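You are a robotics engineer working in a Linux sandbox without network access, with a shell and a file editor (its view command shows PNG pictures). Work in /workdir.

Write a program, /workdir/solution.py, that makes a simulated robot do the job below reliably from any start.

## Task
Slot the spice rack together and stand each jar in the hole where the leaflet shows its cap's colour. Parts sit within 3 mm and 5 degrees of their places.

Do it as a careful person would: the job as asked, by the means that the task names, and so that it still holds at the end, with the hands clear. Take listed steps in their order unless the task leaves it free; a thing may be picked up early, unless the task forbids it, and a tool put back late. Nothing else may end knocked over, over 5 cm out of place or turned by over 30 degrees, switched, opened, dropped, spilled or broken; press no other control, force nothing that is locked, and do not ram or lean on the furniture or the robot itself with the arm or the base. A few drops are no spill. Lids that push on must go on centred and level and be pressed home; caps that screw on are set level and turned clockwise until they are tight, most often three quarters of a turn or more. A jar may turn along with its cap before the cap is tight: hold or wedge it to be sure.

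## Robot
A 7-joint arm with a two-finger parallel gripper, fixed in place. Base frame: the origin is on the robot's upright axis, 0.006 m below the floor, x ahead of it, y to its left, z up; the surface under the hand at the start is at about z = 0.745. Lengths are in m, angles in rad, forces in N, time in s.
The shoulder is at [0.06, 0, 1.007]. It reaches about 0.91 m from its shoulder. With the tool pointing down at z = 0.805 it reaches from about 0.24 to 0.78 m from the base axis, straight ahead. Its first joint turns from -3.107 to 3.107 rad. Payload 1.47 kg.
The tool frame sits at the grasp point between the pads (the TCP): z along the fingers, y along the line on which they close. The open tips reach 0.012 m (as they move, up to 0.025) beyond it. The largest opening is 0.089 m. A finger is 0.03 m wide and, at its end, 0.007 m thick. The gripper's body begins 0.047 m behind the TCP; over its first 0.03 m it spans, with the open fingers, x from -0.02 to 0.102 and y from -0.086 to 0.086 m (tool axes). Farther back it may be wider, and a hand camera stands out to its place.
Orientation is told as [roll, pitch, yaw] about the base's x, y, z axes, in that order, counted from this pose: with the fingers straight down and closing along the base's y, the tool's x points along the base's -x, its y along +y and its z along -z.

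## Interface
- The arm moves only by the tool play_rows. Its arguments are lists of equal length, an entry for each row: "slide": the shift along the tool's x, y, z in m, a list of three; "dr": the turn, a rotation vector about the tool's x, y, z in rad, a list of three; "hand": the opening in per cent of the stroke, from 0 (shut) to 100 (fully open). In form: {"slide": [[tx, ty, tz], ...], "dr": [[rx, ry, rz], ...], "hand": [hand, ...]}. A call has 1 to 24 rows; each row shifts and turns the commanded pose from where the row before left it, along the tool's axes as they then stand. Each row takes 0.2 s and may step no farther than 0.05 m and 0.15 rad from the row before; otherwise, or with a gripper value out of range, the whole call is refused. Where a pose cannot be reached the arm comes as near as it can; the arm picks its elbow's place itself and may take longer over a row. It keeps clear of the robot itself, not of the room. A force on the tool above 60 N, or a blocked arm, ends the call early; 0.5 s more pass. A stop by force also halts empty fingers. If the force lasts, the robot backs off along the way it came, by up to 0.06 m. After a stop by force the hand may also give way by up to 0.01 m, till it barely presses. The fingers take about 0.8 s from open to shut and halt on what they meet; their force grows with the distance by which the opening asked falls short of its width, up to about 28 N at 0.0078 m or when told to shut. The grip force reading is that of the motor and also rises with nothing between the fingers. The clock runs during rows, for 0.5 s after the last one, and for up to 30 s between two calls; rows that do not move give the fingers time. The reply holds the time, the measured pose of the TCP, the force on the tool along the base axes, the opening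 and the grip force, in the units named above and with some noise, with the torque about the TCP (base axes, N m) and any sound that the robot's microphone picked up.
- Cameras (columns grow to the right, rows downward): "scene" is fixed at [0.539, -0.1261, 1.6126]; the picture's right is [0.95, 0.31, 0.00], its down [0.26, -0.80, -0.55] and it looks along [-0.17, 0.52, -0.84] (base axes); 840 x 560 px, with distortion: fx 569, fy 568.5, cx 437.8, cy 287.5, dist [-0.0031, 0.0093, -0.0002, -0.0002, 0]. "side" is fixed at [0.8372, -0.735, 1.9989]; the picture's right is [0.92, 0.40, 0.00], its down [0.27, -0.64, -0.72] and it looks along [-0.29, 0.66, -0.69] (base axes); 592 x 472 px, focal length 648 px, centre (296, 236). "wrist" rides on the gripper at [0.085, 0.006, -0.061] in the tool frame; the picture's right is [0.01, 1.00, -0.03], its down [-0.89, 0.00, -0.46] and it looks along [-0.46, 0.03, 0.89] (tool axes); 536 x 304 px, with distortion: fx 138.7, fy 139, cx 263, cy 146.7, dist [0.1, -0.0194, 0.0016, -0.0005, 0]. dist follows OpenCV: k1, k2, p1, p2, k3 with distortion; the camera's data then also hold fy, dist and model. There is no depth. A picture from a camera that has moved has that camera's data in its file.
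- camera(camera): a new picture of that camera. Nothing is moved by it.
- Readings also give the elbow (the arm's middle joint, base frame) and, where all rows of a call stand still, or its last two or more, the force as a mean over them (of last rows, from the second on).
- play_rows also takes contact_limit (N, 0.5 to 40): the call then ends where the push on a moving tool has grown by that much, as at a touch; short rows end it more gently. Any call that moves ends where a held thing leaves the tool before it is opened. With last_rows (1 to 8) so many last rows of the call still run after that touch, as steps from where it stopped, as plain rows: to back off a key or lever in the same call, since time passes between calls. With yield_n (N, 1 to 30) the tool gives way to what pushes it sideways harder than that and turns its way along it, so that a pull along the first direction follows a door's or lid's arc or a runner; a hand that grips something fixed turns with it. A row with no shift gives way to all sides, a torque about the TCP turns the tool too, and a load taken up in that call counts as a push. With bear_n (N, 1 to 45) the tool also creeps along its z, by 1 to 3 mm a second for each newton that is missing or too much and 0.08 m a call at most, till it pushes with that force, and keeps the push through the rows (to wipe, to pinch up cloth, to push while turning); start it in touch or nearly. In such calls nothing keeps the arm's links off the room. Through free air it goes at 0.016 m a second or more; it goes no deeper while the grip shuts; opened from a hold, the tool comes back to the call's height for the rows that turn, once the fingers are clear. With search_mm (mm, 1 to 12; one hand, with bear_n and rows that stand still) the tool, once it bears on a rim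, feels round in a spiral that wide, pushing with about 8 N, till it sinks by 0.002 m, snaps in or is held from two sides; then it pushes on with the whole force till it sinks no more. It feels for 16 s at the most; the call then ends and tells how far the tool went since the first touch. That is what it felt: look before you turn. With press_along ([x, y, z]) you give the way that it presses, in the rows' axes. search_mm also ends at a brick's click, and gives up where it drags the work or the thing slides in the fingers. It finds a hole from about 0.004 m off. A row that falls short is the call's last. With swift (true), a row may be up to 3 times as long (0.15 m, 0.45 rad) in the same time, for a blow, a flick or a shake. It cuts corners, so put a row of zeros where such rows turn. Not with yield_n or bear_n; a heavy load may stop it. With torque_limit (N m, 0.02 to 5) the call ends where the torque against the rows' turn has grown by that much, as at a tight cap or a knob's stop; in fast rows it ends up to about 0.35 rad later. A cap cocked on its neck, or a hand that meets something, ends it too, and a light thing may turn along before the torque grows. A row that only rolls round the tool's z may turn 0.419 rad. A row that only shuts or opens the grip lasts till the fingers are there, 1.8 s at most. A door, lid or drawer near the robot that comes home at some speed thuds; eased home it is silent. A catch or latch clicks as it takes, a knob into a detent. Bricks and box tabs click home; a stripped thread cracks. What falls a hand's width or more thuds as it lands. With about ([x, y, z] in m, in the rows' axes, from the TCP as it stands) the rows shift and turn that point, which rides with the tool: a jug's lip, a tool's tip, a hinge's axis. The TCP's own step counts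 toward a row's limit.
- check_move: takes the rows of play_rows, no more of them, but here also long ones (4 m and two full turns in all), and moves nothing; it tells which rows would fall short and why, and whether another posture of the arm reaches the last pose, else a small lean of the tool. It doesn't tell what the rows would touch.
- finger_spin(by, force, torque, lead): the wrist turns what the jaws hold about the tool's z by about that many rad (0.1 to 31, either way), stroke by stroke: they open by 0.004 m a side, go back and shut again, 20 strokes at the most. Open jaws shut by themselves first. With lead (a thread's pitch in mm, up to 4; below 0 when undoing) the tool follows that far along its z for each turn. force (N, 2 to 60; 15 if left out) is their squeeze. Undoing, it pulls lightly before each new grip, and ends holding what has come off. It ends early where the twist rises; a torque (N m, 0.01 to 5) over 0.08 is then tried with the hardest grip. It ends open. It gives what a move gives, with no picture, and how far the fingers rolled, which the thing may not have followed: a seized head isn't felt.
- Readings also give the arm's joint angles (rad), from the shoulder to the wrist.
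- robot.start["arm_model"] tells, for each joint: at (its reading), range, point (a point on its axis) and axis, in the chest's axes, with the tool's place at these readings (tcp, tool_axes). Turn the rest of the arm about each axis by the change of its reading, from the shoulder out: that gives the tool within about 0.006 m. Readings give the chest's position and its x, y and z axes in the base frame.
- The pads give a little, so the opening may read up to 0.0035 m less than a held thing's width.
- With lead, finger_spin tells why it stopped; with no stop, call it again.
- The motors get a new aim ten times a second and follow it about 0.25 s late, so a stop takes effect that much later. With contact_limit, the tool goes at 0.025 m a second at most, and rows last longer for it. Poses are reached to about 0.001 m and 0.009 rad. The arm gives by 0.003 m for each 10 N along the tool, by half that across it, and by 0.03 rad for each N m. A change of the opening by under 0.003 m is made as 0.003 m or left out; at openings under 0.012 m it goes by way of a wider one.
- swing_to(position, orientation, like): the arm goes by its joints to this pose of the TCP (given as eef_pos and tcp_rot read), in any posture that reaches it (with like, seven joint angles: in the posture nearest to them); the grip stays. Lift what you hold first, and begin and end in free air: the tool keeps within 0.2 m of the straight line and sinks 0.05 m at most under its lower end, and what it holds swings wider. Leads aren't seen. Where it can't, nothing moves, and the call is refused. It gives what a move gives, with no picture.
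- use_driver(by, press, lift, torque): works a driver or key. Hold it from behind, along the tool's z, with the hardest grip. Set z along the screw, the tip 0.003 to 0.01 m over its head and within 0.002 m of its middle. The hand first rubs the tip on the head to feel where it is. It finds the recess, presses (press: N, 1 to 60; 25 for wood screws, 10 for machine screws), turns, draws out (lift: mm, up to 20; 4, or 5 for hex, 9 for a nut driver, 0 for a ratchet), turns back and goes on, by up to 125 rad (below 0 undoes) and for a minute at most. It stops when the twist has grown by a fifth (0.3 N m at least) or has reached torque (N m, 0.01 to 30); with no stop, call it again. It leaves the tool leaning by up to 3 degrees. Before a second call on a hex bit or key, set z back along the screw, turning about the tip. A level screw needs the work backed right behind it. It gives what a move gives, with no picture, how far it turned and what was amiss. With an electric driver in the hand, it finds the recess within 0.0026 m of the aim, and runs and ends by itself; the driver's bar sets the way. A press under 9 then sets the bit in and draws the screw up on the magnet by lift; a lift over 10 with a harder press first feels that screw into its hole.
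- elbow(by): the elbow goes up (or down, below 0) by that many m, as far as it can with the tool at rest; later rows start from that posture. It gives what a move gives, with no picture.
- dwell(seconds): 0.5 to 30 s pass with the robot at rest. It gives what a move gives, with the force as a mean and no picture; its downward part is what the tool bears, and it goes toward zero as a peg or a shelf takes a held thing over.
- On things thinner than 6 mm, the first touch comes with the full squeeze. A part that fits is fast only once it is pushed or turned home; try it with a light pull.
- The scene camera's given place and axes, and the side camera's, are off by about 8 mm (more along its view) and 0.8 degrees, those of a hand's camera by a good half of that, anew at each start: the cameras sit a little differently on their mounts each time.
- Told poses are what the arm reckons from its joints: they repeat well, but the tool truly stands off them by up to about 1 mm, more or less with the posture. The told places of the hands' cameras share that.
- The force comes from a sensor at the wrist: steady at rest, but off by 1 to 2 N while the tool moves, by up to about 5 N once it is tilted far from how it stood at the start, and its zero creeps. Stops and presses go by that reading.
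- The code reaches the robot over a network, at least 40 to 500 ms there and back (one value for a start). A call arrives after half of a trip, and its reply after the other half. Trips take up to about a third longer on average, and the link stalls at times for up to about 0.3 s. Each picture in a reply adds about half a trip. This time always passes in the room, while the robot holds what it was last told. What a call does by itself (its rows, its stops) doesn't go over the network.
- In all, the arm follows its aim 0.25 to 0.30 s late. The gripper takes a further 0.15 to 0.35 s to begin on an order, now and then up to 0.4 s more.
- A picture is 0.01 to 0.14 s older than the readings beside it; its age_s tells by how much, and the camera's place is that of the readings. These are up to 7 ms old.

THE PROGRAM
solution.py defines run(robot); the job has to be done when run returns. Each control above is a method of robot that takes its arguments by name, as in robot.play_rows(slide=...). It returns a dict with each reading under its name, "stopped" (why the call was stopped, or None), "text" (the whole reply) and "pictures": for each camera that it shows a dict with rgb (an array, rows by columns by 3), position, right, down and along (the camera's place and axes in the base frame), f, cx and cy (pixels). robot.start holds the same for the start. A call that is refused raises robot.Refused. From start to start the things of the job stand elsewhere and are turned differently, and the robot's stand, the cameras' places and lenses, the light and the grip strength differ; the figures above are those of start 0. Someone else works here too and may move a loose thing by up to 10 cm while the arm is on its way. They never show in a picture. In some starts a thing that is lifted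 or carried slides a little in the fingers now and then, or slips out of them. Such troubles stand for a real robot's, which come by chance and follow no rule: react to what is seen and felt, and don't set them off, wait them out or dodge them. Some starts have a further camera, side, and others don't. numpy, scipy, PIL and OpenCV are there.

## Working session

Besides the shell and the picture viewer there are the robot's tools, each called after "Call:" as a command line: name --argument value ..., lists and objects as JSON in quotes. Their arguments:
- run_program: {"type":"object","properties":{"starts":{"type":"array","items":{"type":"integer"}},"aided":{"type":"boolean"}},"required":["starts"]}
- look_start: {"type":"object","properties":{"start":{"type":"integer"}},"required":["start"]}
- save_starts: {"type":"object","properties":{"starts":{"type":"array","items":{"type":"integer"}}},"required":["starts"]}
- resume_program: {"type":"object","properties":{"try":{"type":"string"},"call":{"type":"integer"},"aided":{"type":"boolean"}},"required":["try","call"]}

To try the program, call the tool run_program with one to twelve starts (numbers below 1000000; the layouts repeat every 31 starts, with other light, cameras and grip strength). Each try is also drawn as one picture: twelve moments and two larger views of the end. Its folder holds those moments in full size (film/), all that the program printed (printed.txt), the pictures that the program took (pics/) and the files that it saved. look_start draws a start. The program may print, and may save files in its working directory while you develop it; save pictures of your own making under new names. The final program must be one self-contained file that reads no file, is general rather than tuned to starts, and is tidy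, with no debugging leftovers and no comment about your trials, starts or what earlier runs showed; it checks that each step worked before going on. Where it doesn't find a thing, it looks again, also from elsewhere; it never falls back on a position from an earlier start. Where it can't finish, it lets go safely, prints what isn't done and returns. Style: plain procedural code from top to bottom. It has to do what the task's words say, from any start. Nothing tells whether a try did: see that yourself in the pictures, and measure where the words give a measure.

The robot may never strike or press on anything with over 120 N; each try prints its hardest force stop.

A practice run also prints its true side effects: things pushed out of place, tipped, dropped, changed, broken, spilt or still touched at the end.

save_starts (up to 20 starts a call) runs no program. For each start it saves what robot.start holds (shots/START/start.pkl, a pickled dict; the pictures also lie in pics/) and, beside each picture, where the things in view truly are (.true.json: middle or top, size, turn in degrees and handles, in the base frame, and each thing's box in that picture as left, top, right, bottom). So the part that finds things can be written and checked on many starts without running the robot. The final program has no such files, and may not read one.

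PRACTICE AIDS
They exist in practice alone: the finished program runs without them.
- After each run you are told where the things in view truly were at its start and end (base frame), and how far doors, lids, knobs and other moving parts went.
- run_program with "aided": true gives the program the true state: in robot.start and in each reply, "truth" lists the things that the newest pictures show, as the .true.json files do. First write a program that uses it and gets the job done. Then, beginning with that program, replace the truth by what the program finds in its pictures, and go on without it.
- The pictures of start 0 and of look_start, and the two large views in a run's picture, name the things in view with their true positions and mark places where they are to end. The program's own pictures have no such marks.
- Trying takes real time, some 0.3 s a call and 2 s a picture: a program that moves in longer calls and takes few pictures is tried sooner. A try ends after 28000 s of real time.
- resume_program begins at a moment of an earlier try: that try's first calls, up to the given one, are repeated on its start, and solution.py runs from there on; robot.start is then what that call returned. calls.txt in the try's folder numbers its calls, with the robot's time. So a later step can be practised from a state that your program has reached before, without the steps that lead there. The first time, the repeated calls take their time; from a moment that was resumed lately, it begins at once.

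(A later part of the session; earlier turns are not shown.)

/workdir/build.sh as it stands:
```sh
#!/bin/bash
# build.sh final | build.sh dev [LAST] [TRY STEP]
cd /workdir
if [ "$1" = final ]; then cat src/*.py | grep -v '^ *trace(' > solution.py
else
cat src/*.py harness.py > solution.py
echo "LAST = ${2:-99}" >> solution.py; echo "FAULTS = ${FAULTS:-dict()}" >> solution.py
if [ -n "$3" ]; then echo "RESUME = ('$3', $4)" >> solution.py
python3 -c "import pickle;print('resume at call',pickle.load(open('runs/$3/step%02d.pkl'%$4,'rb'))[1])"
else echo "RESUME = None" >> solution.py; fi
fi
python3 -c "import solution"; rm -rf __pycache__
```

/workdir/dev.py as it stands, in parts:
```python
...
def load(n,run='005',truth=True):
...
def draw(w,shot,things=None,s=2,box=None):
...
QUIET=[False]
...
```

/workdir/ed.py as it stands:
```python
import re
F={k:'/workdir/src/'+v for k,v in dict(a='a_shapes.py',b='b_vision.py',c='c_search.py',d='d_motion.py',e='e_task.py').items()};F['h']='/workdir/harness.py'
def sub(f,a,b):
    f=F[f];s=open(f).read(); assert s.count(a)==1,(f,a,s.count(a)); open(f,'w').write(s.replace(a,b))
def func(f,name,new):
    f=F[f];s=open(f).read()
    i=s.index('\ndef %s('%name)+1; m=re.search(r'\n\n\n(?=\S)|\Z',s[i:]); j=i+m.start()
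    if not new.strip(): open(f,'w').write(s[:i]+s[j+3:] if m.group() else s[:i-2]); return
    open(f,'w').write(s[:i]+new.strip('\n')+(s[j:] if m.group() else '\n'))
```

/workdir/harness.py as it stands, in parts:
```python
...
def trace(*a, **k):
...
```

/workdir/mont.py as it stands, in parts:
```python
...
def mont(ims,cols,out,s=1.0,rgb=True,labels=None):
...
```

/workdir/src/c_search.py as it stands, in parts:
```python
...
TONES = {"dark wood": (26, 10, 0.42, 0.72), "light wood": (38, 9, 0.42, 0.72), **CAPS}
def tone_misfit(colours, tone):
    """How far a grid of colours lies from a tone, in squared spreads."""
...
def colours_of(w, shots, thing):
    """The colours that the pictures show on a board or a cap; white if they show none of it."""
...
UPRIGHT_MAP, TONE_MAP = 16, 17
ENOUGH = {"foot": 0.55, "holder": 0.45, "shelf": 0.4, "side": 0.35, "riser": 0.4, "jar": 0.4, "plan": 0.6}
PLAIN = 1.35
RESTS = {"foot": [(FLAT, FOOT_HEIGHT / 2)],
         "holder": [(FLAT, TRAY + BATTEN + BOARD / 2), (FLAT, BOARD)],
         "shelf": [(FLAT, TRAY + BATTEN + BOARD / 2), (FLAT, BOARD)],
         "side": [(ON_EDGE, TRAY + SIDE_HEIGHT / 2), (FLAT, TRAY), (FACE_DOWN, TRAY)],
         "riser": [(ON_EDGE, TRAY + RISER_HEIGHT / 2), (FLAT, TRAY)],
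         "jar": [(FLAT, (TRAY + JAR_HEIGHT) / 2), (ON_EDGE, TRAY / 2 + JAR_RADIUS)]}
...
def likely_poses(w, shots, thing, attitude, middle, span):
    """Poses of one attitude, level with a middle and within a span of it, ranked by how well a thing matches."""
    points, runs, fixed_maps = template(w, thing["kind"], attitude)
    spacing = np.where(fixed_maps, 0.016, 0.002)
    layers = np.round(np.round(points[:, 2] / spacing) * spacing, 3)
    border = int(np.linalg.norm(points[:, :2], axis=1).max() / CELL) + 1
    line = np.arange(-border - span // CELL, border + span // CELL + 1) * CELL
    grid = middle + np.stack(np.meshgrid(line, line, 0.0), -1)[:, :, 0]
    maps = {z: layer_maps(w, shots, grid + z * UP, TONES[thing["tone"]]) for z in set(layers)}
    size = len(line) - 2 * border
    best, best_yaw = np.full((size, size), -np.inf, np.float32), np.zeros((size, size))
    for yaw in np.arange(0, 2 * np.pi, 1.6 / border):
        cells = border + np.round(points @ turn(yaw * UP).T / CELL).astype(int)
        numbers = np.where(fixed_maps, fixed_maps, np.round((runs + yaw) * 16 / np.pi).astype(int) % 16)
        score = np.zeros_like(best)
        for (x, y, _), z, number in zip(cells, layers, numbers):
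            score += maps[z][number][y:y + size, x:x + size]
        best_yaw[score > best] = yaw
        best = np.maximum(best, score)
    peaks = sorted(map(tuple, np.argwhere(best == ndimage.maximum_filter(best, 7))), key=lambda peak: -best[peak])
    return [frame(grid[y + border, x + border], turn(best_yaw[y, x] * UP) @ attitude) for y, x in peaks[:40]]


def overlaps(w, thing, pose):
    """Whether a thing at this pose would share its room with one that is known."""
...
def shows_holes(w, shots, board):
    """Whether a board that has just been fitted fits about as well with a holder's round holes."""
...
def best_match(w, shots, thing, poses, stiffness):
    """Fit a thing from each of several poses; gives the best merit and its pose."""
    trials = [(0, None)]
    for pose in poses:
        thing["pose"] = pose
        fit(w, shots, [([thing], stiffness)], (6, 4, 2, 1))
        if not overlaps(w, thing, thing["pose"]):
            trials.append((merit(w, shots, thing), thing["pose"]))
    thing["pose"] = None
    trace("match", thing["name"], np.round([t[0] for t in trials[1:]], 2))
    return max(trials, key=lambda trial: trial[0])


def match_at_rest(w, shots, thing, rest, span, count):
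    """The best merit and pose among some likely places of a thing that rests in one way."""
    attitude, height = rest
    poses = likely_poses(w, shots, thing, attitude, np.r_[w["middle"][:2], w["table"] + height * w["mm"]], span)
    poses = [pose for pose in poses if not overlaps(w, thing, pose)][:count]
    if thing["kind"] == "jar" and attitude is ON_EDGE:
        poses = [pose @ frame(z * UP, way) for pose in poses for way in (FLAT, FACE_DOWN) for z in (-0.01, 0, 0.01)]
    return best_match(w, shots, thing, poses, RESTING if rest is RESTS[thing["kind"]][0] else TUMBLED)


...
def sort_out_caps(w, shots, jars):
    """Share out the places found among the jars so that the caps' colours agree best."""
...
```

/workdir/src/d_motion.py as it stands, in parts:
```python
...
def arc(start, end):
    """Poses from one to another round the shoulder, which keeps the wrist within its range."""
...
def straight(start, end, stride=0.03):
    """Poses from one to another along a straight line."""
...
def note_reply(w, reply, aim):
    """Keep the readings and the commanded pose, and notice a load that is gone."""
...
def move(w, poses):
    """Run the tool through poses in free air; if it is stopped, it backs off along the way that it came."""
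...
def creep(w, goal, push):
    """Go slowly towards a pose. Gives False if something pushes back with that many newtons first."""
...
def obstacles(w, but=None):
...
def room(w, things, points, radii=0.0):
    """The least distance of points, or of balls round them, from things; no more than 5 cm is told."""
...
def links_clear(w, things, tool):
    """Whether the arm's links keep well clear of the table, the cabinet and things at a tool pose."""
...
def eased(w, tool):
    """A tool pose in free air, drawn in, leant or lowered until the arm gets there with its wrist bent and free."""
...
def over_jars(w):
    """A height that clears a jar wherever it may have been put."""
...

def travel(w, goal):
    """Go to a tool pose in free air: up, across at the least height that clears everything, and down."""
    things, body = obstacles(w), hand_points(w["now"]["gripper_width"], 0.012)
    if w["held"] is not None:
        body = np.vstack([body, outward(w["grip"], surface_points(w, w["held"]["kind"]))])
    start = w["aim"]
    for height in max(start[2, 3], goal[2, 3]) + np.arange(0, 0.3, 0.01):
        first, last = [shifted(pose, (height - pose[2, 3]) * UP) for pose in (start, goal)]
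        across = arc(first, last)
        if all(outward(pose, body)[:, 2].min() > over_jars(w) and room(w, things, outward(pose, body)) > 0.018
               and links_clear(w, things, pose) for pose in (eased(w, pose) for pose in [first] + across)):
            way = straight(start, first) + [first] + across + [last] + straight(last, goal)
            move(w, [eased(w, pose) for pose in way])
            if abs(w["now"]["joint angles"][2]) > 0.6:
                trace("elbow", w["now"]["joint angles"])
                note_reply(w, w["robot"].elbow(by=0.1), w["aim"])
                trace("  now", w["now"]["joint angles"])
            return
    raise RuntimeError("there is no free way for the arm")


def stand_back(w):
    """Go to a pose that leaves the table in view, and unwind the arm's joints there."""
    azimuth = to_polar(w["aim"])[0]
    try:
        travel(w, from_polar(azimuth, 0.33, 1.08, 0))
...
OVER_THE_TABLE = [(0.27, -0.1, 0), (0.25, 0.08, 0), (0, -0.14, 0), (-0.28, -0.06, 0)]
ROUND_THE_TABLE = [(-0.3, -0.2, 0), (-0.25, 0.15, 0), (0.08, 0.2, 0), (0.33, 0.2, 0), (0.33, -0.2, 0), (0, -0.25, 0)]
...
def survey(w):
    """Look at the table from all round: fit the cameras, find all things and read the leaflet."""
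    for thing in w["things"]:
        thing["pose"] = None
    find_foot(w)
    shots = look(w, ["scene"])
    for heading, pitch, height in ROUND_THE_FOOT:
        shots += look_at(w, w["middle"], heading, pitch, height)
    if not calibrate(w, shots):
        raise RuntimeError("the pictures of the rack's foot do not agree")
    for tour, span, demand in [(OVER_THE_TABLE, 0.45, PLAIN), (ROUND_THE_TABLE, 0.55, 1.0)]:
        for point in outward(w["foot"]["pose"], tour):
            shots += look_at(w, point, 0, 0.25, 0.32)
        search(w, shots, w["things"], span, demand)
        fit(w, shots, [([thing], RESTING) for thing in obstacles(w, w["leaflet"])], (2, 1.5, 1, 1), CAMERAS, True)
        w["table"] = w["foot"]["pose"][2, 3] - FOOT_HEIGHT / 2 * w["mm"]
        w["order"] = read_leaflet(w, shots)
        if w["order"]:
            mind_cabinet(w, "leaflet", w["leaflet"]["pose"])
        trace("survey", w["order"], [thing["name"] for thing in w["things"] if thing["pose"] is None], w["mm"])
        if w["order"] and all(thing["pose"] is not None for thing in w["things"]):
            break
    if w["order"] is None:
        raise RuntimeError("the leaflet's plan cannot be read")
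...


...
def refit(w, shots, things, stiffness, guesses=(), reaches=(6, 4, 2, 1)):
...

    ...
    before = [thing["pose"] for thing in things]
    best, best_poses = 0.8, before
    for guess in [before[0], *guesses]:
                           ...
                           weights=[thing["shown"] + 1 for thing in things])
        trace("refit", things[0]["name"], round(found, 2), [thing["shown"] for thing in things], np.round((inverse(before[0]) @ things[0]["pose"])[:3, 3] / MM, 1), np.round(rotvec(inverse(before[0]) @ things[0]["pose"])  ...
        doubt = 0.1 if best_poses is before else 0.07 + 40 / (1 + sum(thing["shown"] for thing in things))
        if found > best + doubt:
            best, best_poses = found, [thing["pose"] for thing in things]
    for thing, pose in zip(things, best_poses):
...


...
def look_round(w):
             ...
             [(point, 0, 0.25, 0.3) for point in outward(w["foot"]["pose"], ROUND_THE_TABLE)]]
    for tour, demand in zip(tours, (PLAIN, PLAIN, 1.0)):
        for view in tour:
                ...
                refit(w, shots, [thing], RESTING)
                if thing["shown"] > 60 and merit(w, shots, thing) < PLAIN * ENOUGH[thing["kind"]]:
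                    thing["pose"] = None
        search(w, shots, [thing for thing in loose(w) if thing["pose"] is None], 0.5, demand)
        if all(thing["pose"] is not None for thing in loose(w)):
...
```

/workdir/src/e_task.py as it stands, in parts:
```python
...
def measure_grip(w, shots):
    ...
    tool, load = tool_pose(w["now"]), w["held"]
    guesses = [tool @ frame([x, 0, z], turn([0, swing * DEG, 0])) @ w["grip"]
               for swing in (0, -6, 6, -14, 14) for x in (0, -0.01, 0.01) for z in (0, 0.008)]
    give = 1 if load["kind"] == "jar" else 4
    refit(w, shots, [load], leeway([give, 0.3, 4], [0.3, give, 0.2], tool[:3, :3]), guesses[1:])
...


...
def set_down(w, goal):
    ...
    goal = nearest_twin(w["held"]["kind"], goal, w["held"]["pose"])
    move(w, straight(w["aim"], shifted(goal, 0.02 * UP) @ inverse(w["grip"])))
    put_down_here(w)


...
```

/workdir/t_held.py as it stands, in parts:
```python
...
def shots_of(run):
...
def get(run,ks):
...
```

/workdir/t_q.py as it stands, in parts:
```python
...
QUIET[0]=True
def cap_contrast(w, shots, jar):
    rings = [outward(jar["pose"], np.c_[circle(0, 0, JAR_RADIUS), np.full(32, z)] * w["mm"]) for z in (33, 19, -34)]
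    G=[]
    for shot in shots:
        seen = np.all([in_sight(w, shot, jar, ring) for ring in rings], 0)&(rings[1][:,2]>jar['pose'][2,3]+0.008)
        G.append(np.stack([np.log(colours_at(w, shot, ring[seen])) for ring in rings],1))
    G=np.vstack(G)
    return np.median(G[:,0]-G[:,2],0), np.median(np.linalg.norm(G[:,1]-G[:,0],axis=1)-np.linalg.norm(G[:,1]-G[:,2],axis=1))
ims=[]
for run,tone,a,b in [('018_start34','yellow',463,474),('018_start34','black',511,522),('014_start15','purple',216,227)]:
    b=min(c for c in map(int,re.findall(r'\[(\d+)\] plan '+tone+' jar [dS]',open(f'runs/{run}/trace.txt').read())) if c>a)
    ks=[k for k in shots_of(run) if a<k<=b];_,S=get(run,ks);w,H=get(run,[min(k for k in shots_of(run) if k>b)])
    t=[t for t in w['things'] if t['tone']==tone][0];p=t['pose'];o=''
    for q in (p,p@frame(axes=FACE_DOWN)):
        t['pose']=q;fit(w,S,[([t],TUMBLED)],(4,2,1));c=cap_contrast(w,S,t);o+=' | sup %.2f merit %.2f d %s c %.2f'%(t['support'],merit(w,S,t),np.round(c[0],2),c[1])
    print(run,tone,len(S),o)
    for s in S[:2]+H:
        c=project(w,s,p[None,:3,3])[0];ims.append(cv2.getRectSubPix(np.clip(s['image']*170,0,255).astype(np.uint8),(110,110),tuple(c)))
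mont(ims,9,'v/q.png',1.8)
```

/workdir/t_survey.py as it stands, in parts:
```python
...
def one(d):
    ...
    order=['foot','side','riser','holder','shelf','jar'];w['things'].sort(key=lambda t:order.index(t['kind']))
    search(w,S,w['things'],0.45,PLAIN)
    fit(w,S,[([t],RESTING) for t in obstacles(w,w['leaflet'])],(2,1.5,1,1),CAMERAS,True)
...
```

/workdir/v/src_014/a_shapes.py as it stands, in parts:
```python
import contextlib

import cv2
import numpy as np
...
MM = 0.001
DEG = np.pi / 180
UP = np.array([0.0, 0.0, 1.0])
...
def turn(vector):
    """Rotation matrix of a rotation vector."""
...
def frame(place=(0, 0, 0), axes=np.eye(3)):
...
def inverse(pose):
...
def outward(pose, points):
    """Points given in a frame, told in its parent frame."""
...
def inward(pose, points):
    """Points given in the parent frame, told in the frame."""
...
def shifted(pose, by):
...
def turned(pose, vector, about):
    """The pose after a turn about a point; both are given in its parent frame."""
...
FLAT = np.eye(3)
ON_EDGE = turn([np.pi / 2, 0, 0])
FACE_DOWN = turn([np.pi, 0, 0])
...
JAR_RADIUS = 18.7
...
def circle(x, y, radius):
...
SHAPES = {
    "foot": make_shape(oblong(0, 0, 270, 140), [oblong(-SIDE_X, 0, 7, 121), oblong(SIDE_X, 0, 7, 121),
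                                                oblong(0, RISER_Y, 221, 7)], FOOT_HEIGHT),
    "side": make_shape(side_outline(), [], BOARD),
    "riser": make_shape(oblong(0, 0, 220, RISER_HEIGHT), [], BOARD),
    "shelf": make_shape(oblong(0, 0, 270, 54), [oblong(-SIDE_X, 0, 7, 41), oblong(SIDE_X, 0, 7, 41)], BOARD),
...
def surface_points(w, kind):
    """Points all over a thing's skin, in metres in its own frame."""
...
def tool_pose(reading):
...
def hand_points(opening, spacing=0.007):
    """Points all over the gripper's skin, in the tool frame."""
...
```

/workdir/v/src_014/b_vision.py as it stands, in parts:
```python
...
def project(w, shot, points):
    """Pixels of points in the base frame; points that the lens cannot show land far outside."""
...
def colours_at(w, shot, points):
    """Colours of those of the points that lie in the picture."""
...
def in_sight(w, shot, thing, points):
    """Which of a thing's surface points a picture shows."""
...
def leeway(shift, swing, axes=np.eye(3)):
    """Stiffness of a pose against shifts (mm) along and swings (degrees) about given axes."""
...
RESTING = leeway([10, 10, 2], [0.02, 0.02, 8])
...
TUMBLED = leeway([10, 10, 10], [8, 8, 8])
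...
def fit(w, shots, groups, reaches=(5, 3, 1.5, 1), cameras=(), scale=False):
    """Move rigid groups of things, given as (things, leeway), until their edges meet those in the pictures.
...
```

```bash
cd /workdir; cat > /tmp/e.py <<'E'
import sys; sys.path.insert(0,'/workdir')
from ed import *
sub('c','''ENOUGH = {"foot"''','''
# The merits at which a thing counts as still there, and as plainly found.
ENOUGH = {"foot"''')
sub('c','PLAIN = 1.35\n','''PLAIN = {"foot": 0.72, "holder": 0.6, "shelf": 0.55, "side": 0.47, "riser": 0.55, "jar": 0.62}

# The attitudes in which a thing can rest, with the height of its middle over the table; the usual one comes first.
''')
func('c','merit','''
def cap_contrast(w, shots, jar):
    """How much more a lying jar's neck differs in colour from its cap than from its base."""
    rings = [outward(jar["pose"], np.c_[circle(0, 0, JAR_RADIUS), np.full(32, z)] * w["mm"]) for z in (33, 19, -34)]
    on_top = rings[1][:, 2] > rings[1][:, 2].mean() + 0.008
    gains = [0.0]
    for shot in shots:
        seen = on_top & np.all([in_sight(w, shot, jar, ring) for ring in rings], 0)
        cap, neck, base = [np.log(colours_at(w, shot, ring[seen])) for ring in rings]
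        gains += list(np.linalg.norm(neck - cap, axis=1) - np.linalg.norm(neck - base, axis=1))
    return np.median(gains)


def merit(w, shots, thing):
    """How well a thing that has just been fitted is borne out by its edges and, away from glare, by its colour."""
    if thing["kind"] == "shelf" and thing["home"] is None and shows_holes(w, shots, thing):
        return 0.0
    doubt = np.percentile(tone_misfit([colours_of(w, shots, thing)], TONES[thing["tone"]]), 30) / 30
    if thing["kind"] == "jar" and thing["pose"][2, 2] < 0.5:
        doubt += np.clip(-0.05 - cap_contrast(w, shots, thing), 0, 0.2)
    return thing["support"] * np.exp(-doubt)
''')
func('c','match_at_rest','''
def in_the_open(w, place):
    """Whether a place lies neither at the robot's base nor behind the leaflet's face."""
    if w["leaflet"]["pose"] is not None:
        x, _, z = inward(w["leaflet"]["pose"], place)
        if abs(x) < SHAPES["leaflet"]["half"][0] * w["mm"] and z < 0:
            return False
    return np.hypot(place[0], place[1]) > 0.2


def match_at_rest(w, shots, thing, rest, middle, span, count):
    """The best merit and pose among some likely places of a thing that rests in one way."""
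    attitude, height = rest
    poses = likely_poses(w, shots, thing, attitude, np.r_[middle[:2], w["table"] + height * w["mm"]], span)
    poses = [pose for pose in poses if in_the_open(w, pose[:3, 3]) and not overlaps(w, thing, pose)][:count]
    if thing["kind"] == "jar" and attitude is ON_EDGE:
        poses = [pose @ frame(z * UP, way) for pose in poses for way in (FLAT, FACE_DOWN) for z in (-0.01, 0, 0.01)]
    return best_match(w, shots, thing, poses, RESTING if rest is RESTS[thing["kind"]][0] else TUMBLED)
''')
sub('c','peaks[:40]','peaks[:80]')
func('c','search','''
def search(w, shots, things, middle, span, least_demand):
    """Find those of the things whose places are unknown, the plain cases first."""
    for demand, rests, count in [(1, 1, 3), (1, 3, 6), (least_demand, 3, 24)]:
        for thing in things:
            if thing["pose"] is None:
                matches = [match_at_rest(w, shots, thing, rest, middle, span, count)
                           for rest in RESTS[thing["kind"]][:rests]]
                found, pose = max(matches, key=lambda match: match[0])
                thing["pose"] = pose if found > demand * PLAIN[thing["kind"]] else None
        sort_out_caps(w, shots, [thing for thing in things if thing["kind"] == "jar"])
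''')
sub('d','[(OVER_THE_TABLE, 0.45, PLAIN), (ROUND_THE_TABLE, 0.55, 1.0)]','[(OVER_THE_TABLE, 0.45, 1), (ROUND_THE_TABLE, 0.55, 0.75)]')
sub('d','search(w, shots, w["things"], span, demand)','search(w, shots, w["things"], w["middle"], span, demand)')
sub('d','for tour, demand in zip(tours, (PLAIN, PLAIN, 1.0)):','for tour, scope in zip(tours, [(spot, 0.2, 1), (w["middle"], 0.5, 1), (w["middle"], 0.5, 0.75)]):')
sub('d','if thing["pose"] is None], 0.5, demand)','if thing["pose"] is None], *scope)')
sub('d','PLAIN * ENOUGH[thing["kind"]]','0.85 * PLAIN[thing["kind"]]')
sub('c','np.round([t[0] for t in trials[1:]], 2))','len(trials) - 1, np.argmax([t[0] for t in trials]), np.round(sorted(t[0] for t in trials)[::-1][:6], 2))')
E
python3 /tmp/e.py; sed -i "s/search(w,S,w\['things'\],0.45,PLAIN)/search(w,S,w['things'],w['middle'],0.45,1)/" t_survey.py; FAULTS="dict(side=1,riser=1,shelf=1,holder=1,jar=0.3,tilt=2)" ./build.sh dev; rm -rf runs/017_start35/shot[3-9]* runs/017_start35/shot1???.pkl runs/017*/pics
```

```text
(no output)
```

Call:
run_program --starts '[33,36,39]' --aided true

```text
start 33: the program ran to its end; ended at 1738 s after 817 calls; force stops 0; side effects: none; picture: runs/019_start33/film.png
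truly, at the start (base frame, m): spice rack foot middle [0.533, 0.229, 0.74], turned -91.0 degrees; stepped side middle [0.374, 0.419, 0.793], turned 90.0 degrees; jar holder middle [0.437, -0.034, 0.75], turned -2.0 degrees; stepped side middle [0.525, 0.418, 0.793], turned 90.0 degrees; jar holder middle [0.454, 0.484, 0.75], turned 1.0 degrees; riser board middle [0.452, 0.014, 0.77], turned 176.0 degrees; step shelf middle [0.45, 0.566, 0.75], turned -179.0 degrees; basil jar middle [0.343, 0.197, 0.782], turned 106.0 degrees; chilli jar middle [0.301, 0.325, 0.782], turned -152.0 degrees; cumin jar middle [0.771, -0.063, 0.774], turned 82.0 degrees; sumac jar middle [0.472, -0.115, 0.774], turned 44.0 degrees; ginger jar middle [0.381, 0.303, 0.782], turned 25.0 degrees; paprika jar middle [0.651, -0.024, 0.774], turned 29.0 degrees; garlic jar middle [0.328, 0.274, 0.782], turned -99.0 degrees; salt jar middle [0.381, 0.115, 0.782], turned -125.0 degrees; turmeric jar middle [0.402, 0.202, 0.782], turned 21.0 degrees
truly, at the end (base frame, m): spice rack foot middle [0.534, 0.231, 0.74], turned -92.0 degrees; stepped side middle [0.531, 0.109, 0.791], turned -92.0 degrees; jar holder middle [0.571, 0.23, 0.833], turned 88.0 degrees; stepped side middle [0.538, 0.354, 0.791], turned -92.0 degrees; jar holder middle [0.499, 0.233, 0.781], turned 88.0 degrees; riser board middle [0.55, 0.231, 0.768], turned -92.0 degrees; step shelf middle [0.57, 0.231, 0.803], turned -92.0 degrees; basil jar middle [0.574, 0.322, 0.849], turned 108.0 degrees; chilli jar middle [0.572, 0.276, 0.849], turned -160.0 degrees; cumin jar middle [0.572, 0.231, 0.849], turned 96.0 degrees; sumac jar middle [0.571, 0.184, 0.849], turned 135.0 degrees; ginger jar middle [0.57, 0.139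, 0.849], turned 76.0 degrees; paprika jar middle [0.501, 0.324, 0.792], turned 173.0 degrees; garlic jar middle [0.5, 0.278, 0.792], turned -85.0 degrees; salt jar middle [0.499, 0.233, 0.792], turned -89.0 degrees; turmeric jar middle [0.498, 0.189, 0.792], turned 52.0 degrees
Looking again: injected drop.
Looking again: injected drop.
Looking again: injected drop.
Looking again: injected drop.
Looking again: the holder has slipped out of the fingers.
Looking again: injected drop.
Looking again: injected drop.
Looking again: injected drop.
Looking again: injected drop.
Looking again: the black jar has slipped out of the fingers.
The rack is built and each jar stands in its hole.

start 36: the program ran to its end; ended at 2080 s after 623 calls; force stops 0; side effects: none; picture: runs/019_start36/film.png
truly, at the start (base frame, m): spice rack foot middle [0.514, 0.203, 0.749], turned -98.0 degrees; stepped side middle [0.371, 0.418, 0.799], turned 93.0 degrees; jar holder middle [0.442, 0.481, 0.759], turned -175.0 degrees; stepped side middle [0.513, 0.424, 0.799], turned 93.0 degrees; jar holder middle [0.449, -0.015, 0.759], turned 175.0 degrees; riser board middle [0.45, -0.081, 0.778], turned 3.0 degrees; step shelf middle [0.439, 0.557, 0.759], turned 1.0 degrees; salt jar middle [0.365, 0.185, 0.789], turned 107.0 degrees; chilli jar middle [0.324, 0.24, 0.789], turned 156.0 degrees; cumin jar middle [0.716, -0.01, 0.781], turned -149.0 degrees; pepper jar middle [0.637, 0.003, 0.781], turned 47.0 degrees; ginger jar middle [0.37, 0.123, 0.789], turned -21.0 degrees; paprika jar middle [0.649, 0.256, 0.781], turned 46.0 degrees; sumac jar middle [0.286, 0.033, 0.781], turned 163.0 degrees; basil jar middle [0.275, -0.103, 0.781], turned 173.0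 degrees; garlic jar middle [0.383, 0.243, 0.789], turned 45.0 degrees
truly, at the end (base frame, m): spice rack foot middle [0.514, 0.203, 0.749], turned -98.0 degrees; stepped side middle [0.353, 0.377, 0.797], turned 38.0 degrees; jar holder middle [0.442, 0.481, 0.759], turned -175.0 degrees; stepped side middle [0.478, 0.37, 0.752], turned -87.0 degrees; jar holder middle [0.449, -0.015, 0.759], turned 175.0 degrees; riser board middle [0.45, -0.081, 0.778], turned 3.0 degrees; step shelf middle [0.439, 0.557, 0.759], turned 1.0 degrees; salt jar middle [0.365, 0.185, 0.789], turned 107.0 degrees; chilli jar middle [0.324, 0.24, 0.789], turned 156.0 degrees; cumin jar middle [0.716, -0.01, 0.781], turned -149.0 degrees; pepper jar middle [0.637, 0.003, 0.781], turned 47.0 degrees; ginger jar middle [0.37, 0.123, 0.789], turned -21.0 degrees; paprika jar middle [0.649, 0.256, 0.781], turned 46.0 degrees; sumac jar middle [0.286, 0.033, 0.781], turned 163.0 degrees; basil jar middle [0.275, -0.103, 0.781], turned 173.0 degrees; garlic jar middle [0.383, 0.243, 0.789], turned 45.0 degrees
Looking again: injected drop.
Looking again: injected drop.
Looking again: the fingers did not close on the side.
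Looking again: the fingers did not close on the side.
Looking again: the fingers did not close on the side.
Looking again: the fingers did not close on the side.
Looking again: the fingers did not close on the side.
Looking again: the fingers did not close on the side.
Looking again: the fingers did not close on the side.
Looking again: the fingers did not close on the side.
Looking again: the fingers did not close on the side.
Looking again: the fingers did not close on the side.
Looking again: the fingers did not close on the side.
Looking again: the fingers did not close on the side.
Not done: side, side, riser, shelf, holder, holder, blue jar, orange jar, brown jar, black jar, teal jar, red jar, purple jar, green jar, pink jar, yellow jar.

start 39: the program ran to its end; ended at 878 s after 375 calls; force stops 0; side effects: rack riser was dropped, not set down; picture: runs/019_start39/film.png
truly, at the start (base frame, m): spice rack foot middle [0.392, 0.448, 0.745], turned -56.0 degrees; stepped side middle [0.145, 0.489, 0.8], turned 129.0 degrees; jar holder middle [0.112, 0.655, 0.755], turned -135.0 degrees; stepped side middle [0.266, 0.587, 0.8], turned 129.0 degrees; jar holder middle [0.169, 0.591, 0.755], turned -134.0 degrees; riser board middle [0.307, 0.367, 0.776], turned 127.0 degrees; step shelf middle [0.246, 0.322, 0.755], turned 128.0 degrees; basil jar middle [0.397, 0.08, 0.787], turned 69.0 degrees; chilli jar middle [0.441, 0.243, 0.787], turned 15.0 degrees; cumin jar middle [0.635, 0.347, 0.78], turned 89.0 degrees; sumac jar middle [0.454, 0.127, 0.787], turned -162.0 degrees; ginger jar middle [0.531, 0.316, 0.787], turned -94.0 degrees; paprika jar middle [0.593, 0.177, 0.78], turned -71.0 degrees; garlic jar middle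 [0.35, 0.157, 0.787], turned -24.0 degrees; salt jar middle [0.482, 0.287, 0.787], turned 151.0 degrees; turmeric jar middle [0.488, 0.193, 0.787], turned -38.0 degrees
truly, at the end (base frame, m): spice rack foot middle [0.401, 0.456, 0.745], turned -54.0 degrees; stepped side middle [0.475, 0.353, 0.798], turned -54.0 degrees; jar holder middle [0.113, 0.654, 0.755], turned -135.0 degrees; stepped side middle [0.326, 0.558, 0.798], turned -54.0 degrees; jar holder middle [0.169, 0.59, 0.755], turned -134.0 degrees; riser board middle [0.292, 0.369, 0.759], turned 127.0 degrees; step shelf middle [0.246, 0.322, 0.755], turned 128.0 degrees; basil jar middle [0.397, 0.08, 0.787], turned 69.0 degrees; chilli jar middle [0.441, 0.243, 0.787], turned 15.0 degrees; cumin jar middle [0.635, 0.347, 0.78], turned 89.0 degrees; sumac jar middle [0.454, 0.127, 0.787], turned -162.0 degrees; ginger jar middle [0.531, 0.316, 0.787], turned -94.0 degrees; paprika jar middle [0.593, 0.177, 0.78], turned -71.0 degrees; garlic jar middle [0.35, 0.157, 0.787], turned -24.0 degrees; salt jar middle [0.482, 0.287, 0.787], turned 151.0 degrees; turmeric jar middle [0.488, 0.193, 0.787], turned -38.0 degrees
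Looking again: injected drop.
Looking again: injected drop.
Looking again: injected drop.
Looking again: there is no way to take hold of the riser.
Looking again: there is no way to take hold of the riser.
Looking again: there is no way to take hold of the riser.
Looking again: there is no way to take hold of the riser.
Looking again: there is no way to take hold of the riser.
Looking again: there is no way to take hold of the riser.
Looking again: there is no way to take hold of the riser.
Looking again: there is no way to take hold of the riser.
Looking again: there is no way to take hold of the riser.
Looking again: there is no way to take hold of the riser.
Looking again: there is no way to take hold of the riser.
Looking again: there is no way to take hold of the riser.
Looking again: there is no way to take hold of the riser.
Not done: riser, shelf, holder, holder, green jar, orange jar, brown jar, purple jar, teal jar, red jar, pink jar, blue jar, yellow jar, black jar.
```

```bash
cd /workdir; python3 summ.py 019 22
```

```text
019_start33 scale 1.01 worst 3.3 teal jar of 15 tilt 0 pecks [0, 0, 46, 0, 7, 6, 0, 0, 0, 0, 0, 0, 0, 0, 0, 0] ['[817] END real 1858 cpu 195']
   s1 [39] INJECT drop side 0.053 [0.132 0.53 ]
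   s2 [95] INJECT drop side 0.081 [-0.133 -1.179]
   s3 [147] INJECT drop riser 0.078 [-0.48   1.914]
   s4 [299] INJECT drop shelf 0.058 [-2.839  0.997]
   s5 [350] INJECT drop holder 0.087 [-2.271  0.174]
   s5 [351] STOPPED stopped in row 6: the held thing left the tool; the commanded pose is now the measured one
   s5 [351] SETBACK the holder has slipped out of the fingers
   s6 [409] INJECT drop holder 0.057 [ 2.074 -4.352]
   s7 [484] INJECT drop green jar 0.055 [-0.387 -0.227]
   s9 [542] INJECT drop brown jar 0.067 [-0.637 -0.596]
   s16 [714] INJECT drop black jar 0.057 [-2.48  1.19]
   s16 [757] SOUND heard: thud
   s16 [757] STOPPED stopped in row 6: the held thing left the tool; the commanded pose is now the measured one
   s16 [757] SETBACK the black jar has slipped out of the fingers
019_start36 scale 0.95 worst 378.0 shelf of 15 tilt 102 pecks [0, 0] ['[623] END real 2251 cpu 820']
   s1 [41] INJECT drop side 0.08 [2.808 2.503]
   s1 [68] INJECT drop side 0.051 [ 1.955 -0.915]
   s1 [93] SETBACK the fingers did not close on the side
   s1 [134] SETBACK the fingers did not close on the side
019_start39 scale 1.04 worst 479.2 green jar of 15 tilt 74 pecks [1, 18, 0, 0] ['[375] END real 810 cpu 86']
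   s1 [39] INJECT drop side 0.073 [-1.764  2.431]
   s2 [95] INJECT drop side 0.045 [1.431 0.605]
   s3 [193] INJECT drop riser 0.074 [0.201 3.082]
   s3 [210] SETBACK there is no way to take hold of the riser
   s3 [221] SETBACK there is no way to take hold of the riser
```

```bash
cd /workdir; f(){ awk -v a=$2 -v b=$3 '{n=substr($1,2)+0} n>=a&&n<=b' runs/$1/trace.txt | grep -vE "match|refit [a-z]* jar" | cut -c1-${4:-125}; }; f 019_start33 160 285 | grep -vE "refit (holder|shelf)" | awk '/peck False/{c++; if(c%6!=1) next} {print}'; echo; f 019_start39 108 170 | grep -vE "refit (holder|shelf|riser)" | awk '/peck False/{c++; if(c%6!=1) next} {print}'; echo;  awk '{n=substr($1,2)+0} n>=726&&n<=800' runs/019_start33/trace.txt | grep -E "plan|grip|STOP|black" | cut -c1-170
```

```text
[160] elbow [1.012, -0.284, -0.67, 2.267, -0.197, 1.112, -1.084]
[161]   now [0.414, -0.222, -0.119, 2.271, -0.031, 1.094, -1.222]
[162] refit foot 1.65 [1631, 550, 201] [-0.6  0.2 -0. ] [ 0.  0. -0.]
[162] plan riser direct rank 2 gap 12.0 there 11.7 slack 0.02 take [ 0.04  0.37  0.8  -0.12 -0.    0.  ] leave [ 0.39  0.53  
[165] refit riser 2.13 [236] [ 0.6  0.  -0.5] [-0. -0.  0.]
[169] gripped 0.0059 0.006 [0.4, 0.1, -0.4] [-0.02, -0.07, 0.01]
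[173] refit riser 2.11 [263] [0.8 0.3 0.3] [ 0.5 -0.1 -0.3]
[177] refit foot 1.67 [524, 144, 68] [ 0.3  0.3 -0. ] [ 0. -0. -0.]
[179] peck False [[0.2, 0.9, 11.2], [0.0, 0.1, 18.9]] [0.1, 0.4, -0.4] [-0.01, 0.02, 0.01]
[191] peck False [[-1.2, 0.1, 9.8], [-1.4, -0.9, 17.7]] [0.1, 0.5, -0.6] [-0.02, 0.02, 0.01]
[203] peck False [[0.3, 0.1, 8.2], [0.2, -1.2, 16.3]] [0.2, 0.1, -0.3] [-0.09, 0.0, -0.01]
[205] peck True [[0.2, 2.0, 9.0], [0.1, 1.2, 16.9]] [-0.1, 0.5, -0.4] [-0.05, -0.02, 0.0]
[217] peck False [[0.2, 2.0, 7.9], [0.1, 2.1, 14.3]] [-0.5, 0.1, 1.2] [-0.13, 0.06, -0.01]
[229] peck False [[-2.1, 1.2, 7.2], [-2.2, 2.0, 13.6]] [-0.3, 0.3, 0.9] [-0.16, 0.04, -0.03]
[241] peck False [[0.4, 2.6, 6.9], [0.1, 0.1, 16.0]] [-0.1, 0.0, -0.9] [-0.04, -0.02, 0.0]
[245] refit riser 2.17 [260] [ 0.1  2.3 -0.2] [ 0.1 -0.   1.5]
[249] refit foot 1.75 [528, 157, 73] [-2.3  0.3 -0. ] [0.  0.  0.1]
[261] peck False [[-0.3, -0.1, 9.1], [-0.4, 0.8, 16.8]] [-0.3, 0.2, -0.4] [-0.04, 0.08, 0.09]
[273] peck False [[-1.6, 0.6, 8.6], [-1.8, 0.8, 16.6]] [0.2, 0.0, -0.8] [-0.03, 0.01, 0.01]
[281] peck True [[1.3, -0.6, 8.1], [1.1, -0.3, 15.8]] [0.2, 0.0, -1.0] [-0.03, 0.01, 0.01]
[283] peck True [[0.6, 0.2, 4.0], [0.6, 0.4, 7.1]] [-0.2, 0.1, -0.8] [-0.03, 0.05, 0.0]
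[284] down [0.3 0.2 2. ] [0.4, 0.4, -0.5] [-0.06, 0.03, 0.01]

[110] refit foot 1.81 [1742, 541] [0.1 0.2 0. ] [-0. -0. -0.]
[110] plan side direct rank 2 gap 10.7 there 12.0 slack 0.02 take [ 1.42  0.48  0.83  2.43 -0.   -0.35] leave [ 0.7   0.55  0
[113] refit side 1.72 [162] [ 1.8 -0.   1.2] [-0.  -1.4 -0. ]
[117] gripped 0.0065 0.0062 [0.5, 0.6, -0.2] [-0.1, 0.07, 0.01]
[122] refit side 1.0 [174] [-2.4 -3.2  0. ] [-0.4 -0.1  4.4]
[122] refit side 1.2 [147] [ 1.4 -9.   0.1] [ 0. -0. -0.]
[122] refit side 1.14 [169] [-3.1 -6.3  0.1] [-0.2 -0.   6.2]
[122] refit side 1.39 [162] [ -3.9 -10.6   0.1] [-0.1 -0.   8.2]
[122] refit side 1.59 [164] [ -3.4 -18.4   0.1] [-0.1 -0.   7.6]
[125] refit foot 1.54 [845, 181] [ 0.1 -0.3 -0. ] [0. 0. 0.]
[127] peck False [[-0.4, -0.5, 33.0], [-0.2, -0.4, 36.6]] [0.3, -0.2, 0.1] [0.01, 0.03, 0.0]
[139] peck False [[-1.1, 1.1, 22.0], [-0.6, 1.3, 29.8]] [0.4, -0.4, 0.2] [0.06, 0.0, 0.05]
[151] peck False [[-0.9, 2.5, 22.2], [-0.2, 2.7, 29.3]] [-0.1, -0.1, 0.3] [0.06, -0.07, 0.05]
[164] refit side 1.61 [165] [-0.3 -6.6 -0. ] [ 0.  -0.   0.2]
[164] refit side 1.94 [151] [  3.7 -14.2  -0. ] [ 0.  -0.  -7.3]
[167] refit foot 0.85 [784, 202] [-0.4  5.7 -0. ] [ 0.  -0.   1.4]
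[167] refit foot 0.85 [784, 202] [-0.4  5.7 -0. ] [ 0.  -0.   1.4]
[167] refit foot 1.63 [857, 201] [-0.7 11.1 -0. ] [-0.   0.   1.4]
[170] refit side 2.23 [142] [-0.  -0.4  0. ] [-0.1 -0.1 -0.8]

[729] match black jar 3 3 [0.29 0.23 0.19 0.  ]
[729] match black jar 6 3 [0.29 0.28 0.27 0.23 0.22 0.19]
[729] match black jar 36 5 [0.68 0.54 0.42 0.39 0.33 0.32]
[729] plan black jar STOP rank 11 gap 9.9 there 11.9 slack 0.02 take [ 0.3   0.64  0.76 -1.35 -0.17  0.02] leave [ 0.89  0.62  0.77  0.7   0.   -0.  ]
[733] refit black jar 1.95 [89] [-1.   0.   0.4] [ 0. -1.  0.]
[738] gripped 0.0381 0.0366 [0.4, 0.8, -0.3] [-0.15, 0.05, 0.03]
[743] refit black jar 1.42 [79] [ 1.2 -0.   0.3] [-0.  -0.9  0. ]
[747] plan black jar STOP rank 12 gap 10.8 there 10.9 slack 0.02 take [ 0.89  0.62  0.77 -2.44  0.    0.  ] leave [ 0.89  0.62  0.77 -2.44 -0.    0.  ]
[751] refit black jar 1.77 [132] [-0.   1.8 -2. ] [-1.1  0.   0. ]
[755] gripped 0.0375 0.0366 [0.9, 0.8, -0.4] [-0.13, 0.1, 0.01]
[757] STOPPED stopped in row 6: the held thing left the tool; the commanded pose is now the measured one
[757] SETBACK the black jar has slipped out of the fingers
[769] match black jar 3 3 [0.24 0.22 0.21 0.  ]
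[769] match black jar 6 3 [0.24 0.22 0.21 0.2  0.2  0.19]
[769] match black jar 36 5 [0.76 0.62 0.57 0.52 0.47 0.45]
[769] plan black jar STOP rank 9 gap 1.6 there 11.7 slack 0.02 take [ 0.86  0.61  0.77 -2.47  0.    0.43] leave [ 0.91  0.62  0.8  -1.24  0.   -1.13]
[773] refit black jar 1.83 [122] [ 0.7 -0.  -0.6] [-0.  -0.5  0. ]
[777] gripped 0.0381 0.0366 [0.9, 0.7, -0.4] [-0.05, 0.1, 0.04]
[782] refit black jar 1.62 [75] [-0.8  0.2  0.1] [-0.1 -0.1 -0. ]
[786] plan black jar direct rank 4 gap 11.9 there 6.0 slack 0.02 take [ 0.88  0.63  0.83 -0.86 -0.    0.35] leave [ 0.31  0.46  0.84 -2.08 -0.    0.35]
[789] refit black jar 1.67 [122] [-0.7 -0.4  0. ] [ 0. -0. -0.]
[793] gripped 0.0381 0.0366 [0.4, 1.2, 0.0] [-0.13, 0.06, 0.07]
[797] refit black jar 1.72 [79] [-0.8  0.2  1. ] [-0.  -0.4  0. ]
```

```bash
cd /workdir; cat > t_q.py <<'E'
from t_held import *
R='019_start39';ims=[]
for k in (112,115,121,163):
    w,S=get(R,[k,k+1]);L=[t for t in w['things'][1:3] if t['home'] is None][0]
    print(k,w['now']['eef_pos'],[(t['centre'],t['yaw'],t['tilt']) for t in w['truth'] if 'side' in t['name'] and np.linalg.norm(t['centre']-L['pose'][:3,3])<.08], L['pose'][:3,3],L['pose'][2,:3])
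    if k>112:
        c=project(w,S[1],L['pose'][None,:3,3])[0];ims.append(draw(w,S[1],[L],3,(c[0]-70,c[1]-60,c[0]+70,c[1]+70)))
mont(ims,3,'v/q.png')
E
python3 t_q.py
```

```text
112 [0.1305, 0.4712, 0.9079] [([0.147, 0.486, 0.8], 129.0, 4)] [0.148 0.486 0.8  ] [-0.  1.  0.]
115 [0.1283, 0.4715, 0.8345] [([0.147, 0.486, 0.8], 129.0, 4)] [0.146 0.486 0.8  ] [-0.  1.  0.]
121 [0.4036, 0.2905, 0.9653] [([0.395, 0.272, 0.906], -25.0, 1)] [0.394 0.27  0.931] [0.005 1.    0.002]
163 [0.4058, 0.2901, 0.9661] [([0.393, 0.264, 0.91], -25.0, 8)] [0.392 0.261 0.925] [-0.     1.     0.001]
```

View /workdir/v/q.png

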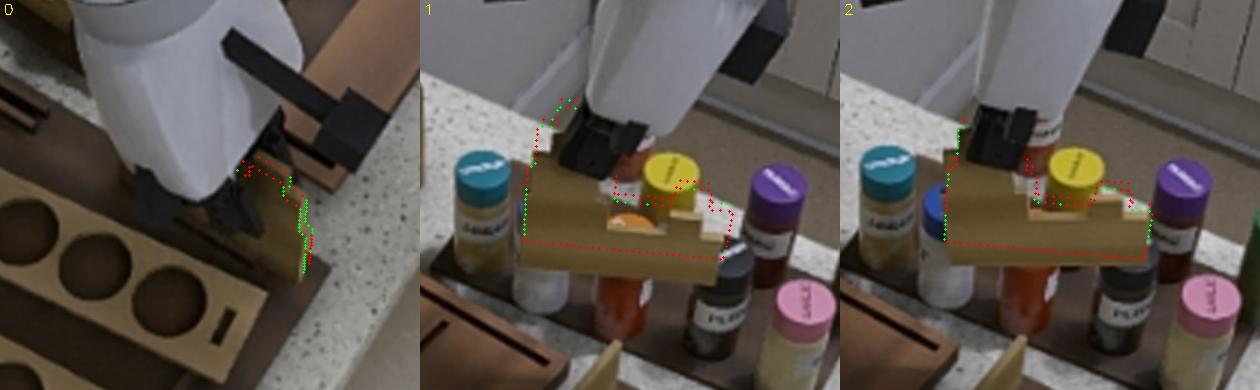

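```bash
cd /workdir; cat > t_q.py <<'E'
from t_held import *
import dev,copy
from multiprocessing import Pool
QUIET[0]=True
def one(d):
    run=d[5:];out=[];seen=set()
    for k in shots_of(run)[:330]:
        w,n,p=pickle.load(open(f'runs/{run}/shot{k:03d}.pkl','rb'))
        if n!='wrist' or w['held'] is None or not w['truth'] or w['held']['kind']!='jar' or w['held']['name'] in seen: continue
        seen.add(w['held']['name'])
        w,S=get(run,[k,k+1]);L=w['held'];R=tool_pose(w['now'])[:3,:3];p0=L['pose'].copy();row=[]
        for dz in (-24,-16,-8,0,8,16,24):
            L['pose']=shifted(p0,dz*MM*UP);fit(w,S,[([L],leeway([1,.3,4],[.3,1,.2],R))],(6,4,2,1))
            row.append([merit(w,S,L)/ENOUGH[L['kind']],(L['pose']-p0)[2,3]/MM,L['shown']])
        out.append((L['tried'][-1],row))
    return out
if __name__=='__main__':
    O=sum(Pool(2).map(one,sorted(glob.glob('runs/01[234]*'))),[])
    np.set_printoptions(precision=2)
    for name,sel in (('rank0',lambda r:r==0),('cap',lambda r:r>0)):
        A=np.array([r for k,r in O if sel(k)]);print(name,len(A),'shown',np.median(A[:,:,2],0))
        for i in (0,1,2,4,5,6):
            far=np.abs(A[:,i,1])>5;d=A[far,3,0]-A[far,i,0]
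            print('  start',(i-3)*8,'stuck',far.sum(),'true minus wrong merit',np.percentile(d,[0,2,10,50]) if far.any() else '')
E
OMP_NUM_THREADS=1 python3 t_q.py
```

```text
rank0 68 shown [88.  84.5 79.  75.  75.  73.  64. ]
  start -24 stuck 68 true minus wrong merit [-0.14 -0.05  0.11  0.38]
  start -16 stuck 68 true minus wrong merit [0.04 0.07 0.16 0.35]
  start -8 stuck 62 true minus wrong merit [0.18 0.2  0.29 0.5 ]
  start 8 stuck 48 true minus wrong merit [0.42 0.42 0.52 0.73]
  start 16 stuck 68 true minus wrong merit [0.51 0.61 0.74 0.97]
  start 24 stuck 68 true minus wrong merit [0.28 0.54 0.67 1.09]
cap 74 shown [70.  65.5 67.  61.  63.  69.5 68. ]
  start -24 stuck 74 true minus wrong merit [-0.05  0.02  0.17  0.51]
  start -16 stuck 73 true minus wrong merit [-0.06  0.01  0.21  0.48]
  start -8 stuck 35 true minus wrong merit [0.06 0.17 0.24 0.49]
  start 8 stuck 20 true minus wrong merit [0.   0.06 0.21 0.54]
  start 16 stuck 74 true minus wrong merit [0.12 0.18 0.47 0.8 ]
  start 24 stuck 74 true minus wrong merit [0.15 0.34 0.54 0.98]
```

```bash
cd /workdir; cat > /tmp/e.py <<'E'
import sys; sys.path.insert(0,'/workdir')
from ed import *
sub('d','best, best_poses = 0.8, before','best, best_poses = 0.9, before')
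sub('d','''        doubt = 0.1 if best_poses is before else 0.07 + 40 / (1 + sum(thing["shown"] for thing in things))
        if found > best + doubt:
            best, best_poses = found,''','''        doubt = 0 if guess is before[0] else 0.07 + 20 / (1 + sum(thing["shown"] for thing in things))
        if found - doubt > best:
            best, best_poses = found - doubt,''')
sub('d','found > best + 0.1 else 0','found > best + 0.07 + 20 / (1 + things[0]["shown"]) else 0')
sub('e','''    guesses = [tool @ frame([x, 0, z], turn([0, swing * DEG, 0])) @ w["grip"]
               for swing in (0, -6, 6, -14, 14) for x in (0, -0.01, 0.01) for z in (0, 0.008)]
''','''    guesses = [turned(shifted(load["pose"], -sag * MM * UP), swing * DEG * tool[:3, 1], outward(tool, 0.014 * UP))
               for swing in (0, -6, 6, -13, 13, -21, 21) for sag in range(0, 40, 8)]
''')
sub('e','''    move(w, straight(w["aim"], shifted(goal, 0.02 * UP) @ inverse(w["grip"])))
''','''    creep(w, shifted(goal, 0.02 * UP) @ inverse(w["grip"]), 2)
''')
func('d','travel','''
def travel(w, goal):
    """Go to a tool pose in free air: up, across at the least height that clears everything, and down.

    Where there is room, a load goes high enough to clear things even if it slides down in the fingers.
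    """
    things, start, hand = obstacles(w), w["aim"], hand_points(w["now"]["gripper_width"], 0.012)
    load = hand[:0] if w["held"] is None else outward(w["grip"], surface_points(w, w["held"]["kind"]))
    for sag, height in itertools.product((0.025, 0), max(start[2, 3], goal[2, 3]) + np.arange(0, 0.3, 0.01)):
        first, last = [shifted(pose, (height - pose[2, 3]) * UP) for pose in (start, goal)]
        across = [first] + arc(first, last)
        for pose in across:
            pose = eased(w, pose)
            body = np.vstack([outward(pose, hand), outward(pose, load) - sag * UP])
            if body[:, 2].min() < over_jars(w) or room(w, things, body) < 0.018 or not links_clear(w, things, pose):
                break
        else:
            move(w, [eased(w, pose) for pose in straight(start, first) + across + [last] + straight(last, goal)])
            if abs(w["now"]["joint angles"][2]) > 0.6:
                trace("elbow", w["now"]["joint angles"])
                note_reply(w, w["robot"].elbow(by=0.1), w["aim"])
            trace("nosag") if not sag else 0
            return
    raise RuntimeError("there is no free way for the arm")
''')
sub('a','import contextlib\n','import contextlib\nimport itertools\n')
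E
python3 /tmp/e.py; grep -E "plan|gripped|SETBACK|refit side|match side" runs/019_start36/trace.txt | sed -n 5,36p | cut -c1-170; cat > t_q.py <<'E'
from t_held import *
R='019_start36';ims=[]
ks=[k for k in shots_of(R) if 68<k<93];print(ks)
for k in (ks[-4],ks[-2]):
    w,S=get(R,[k,k+1]);L=w['things'][1:3]
    ims.append(draw(w,S[0],L,1.5))
    c=project(w,S[1],np.array([[.43,.37,.76]]))[0];ims.append(draw(w,S[1],L,3,(c[0]-130,c[1]-75,c[0]+138,c[1]+77)))
print([t['pose'][:3] for t in L],w['table'])
mont(ims,2,'v/q.png')
E
python3 t_q.py
```

```text
[36] refit side 2.31 [222] [0.1 0.  0.3] [-0.   0.2  0. ]
[40] gripped 0.0055 0.0057 [0.1, -0.4, 0.1] [0.03, 0.0, -0.01]
[44] SETBACK injected drop
[59] refit side 2.31 [440] [ 1.4 -0.3  0.2] [0.  0.6 0. ]
[59] match side 3 3 [0.18 0.18 0.17 0.  ]
[59] match side 6 3 [0.18 0.18 0.18 0.17 0.17 0.14]
[59] match side 5 1 [0.85 0.49 0.39 0.31 0.24 0.  ]
[59] match side 4 2 [0.52 0.42 0.3  0.27 0.  ]
[59] plan side direct rank 0 gap 10.9 there 11.9 slack 0.02 take [ 0.97  0.5   0.83  2.22 -0.    0.  ] leave [ 0.57  0.59  0.83 -0.7  -0.   -0.  ]
[63] refit side 2.22 [199] [ 0.8  0.  -0.5] [ 0.  -0.2 -0. ]
[67] gripped 0.0055 0.0057 [0.0, 0.0, 0.4] [-0.05, -0.01, -0.02]
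[71] SETBACK injected drop
[84] refit side 2.37 [668] [-0.4  0.6 -0.4] [-0.   0.  -0.1]
[84] match side 3 2 [0.2  0.16 0.14 0.  ]
[84] match side 5 5 [0.23 0.2  0.16 0.15 0.14 0.  ]
[84] match side 5 2 [0.44 0.34 0.29 0.26 0.23 0.  ]
[84] match side 4 4 [0.33 0.33 0.31 0.22 0.  ]
[84] match side 18 18 [0.26 0.25 0.23 0.22 0.21 0.2 ]
[84] match side 11 9 [0.49 0.47 0.44 0.34 0.34 0.32]
[84] match side 16 10 [0.52 0.46 0.43 0.33 0.33 0.32]
[84] plan side STOP rank 14 gap 1.4 there 10.5 slack 0.008 take [ 0.91  0.65  0.78 -2.44 -0.01  0.59] leave [ 0.35  0.49  0.84  2.66  0.   -0.79]
[88] refit side 1.32 [104] [ 2.1 -0.3 -0.1] [ 0.  -0.   0.2]
[92] gripped 0.0 0.0381 [0.5, 0.4, 0.2] [-0.06, 0.09, 0.04]
[93] SETBACK the fingers did not close on the side
[105] refit side 1.46 [297] [-3.3 -0.   0.5] [-0.   0.  -0.2]
[105] refit side 2.07 [675] [-0.2  0.2 -0.1] [ 0.  -0.   0.2]
[114] refit side 1.41 [377] [ 2.2 -0.  -0. ] [-0.  0. -0.]
[114] refit side 2.23 [1154] [ 0.5 -1.   1.1] [-0.   0.  -0.1]
[126] refit side 1.38 [491] [ 0.8  0.2 -0.8] [ 0.  0. -0.]
[126] refit side 2.3 [1632] [ 0.1 -0.   0. ] [-0.  0. -0.]
[126] plan side STOP rank 17 gap 1.8 there 12.0 slack 0.008 take [ 0.91  0.65  0.78  0.71  0.01 -0.59] leave [ 0.35  0.49  0.84 -0.48 -0.    0.79]
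[129] refit side 1.53 [135] [-1.4  0.1  0. ] [ 0.  -0.   0.1]
[76, 78, 80, 82, 84, 87, 88, 90, 91]
[array([[ 0.999,  0.042,  0.002,  0.428],
       [ 0.041, -0.981, -0.191,  0.543],
       [-0.006,  0.191, -0.982,  0.751]]), array([[-0.958, -0.286,  0.014,  0.477],
       [ 0.275, -0.934, -0.227,  0.369],
       [ 0.078, -0.214,  0.974,  0.751]])] 0.739750837966209
```

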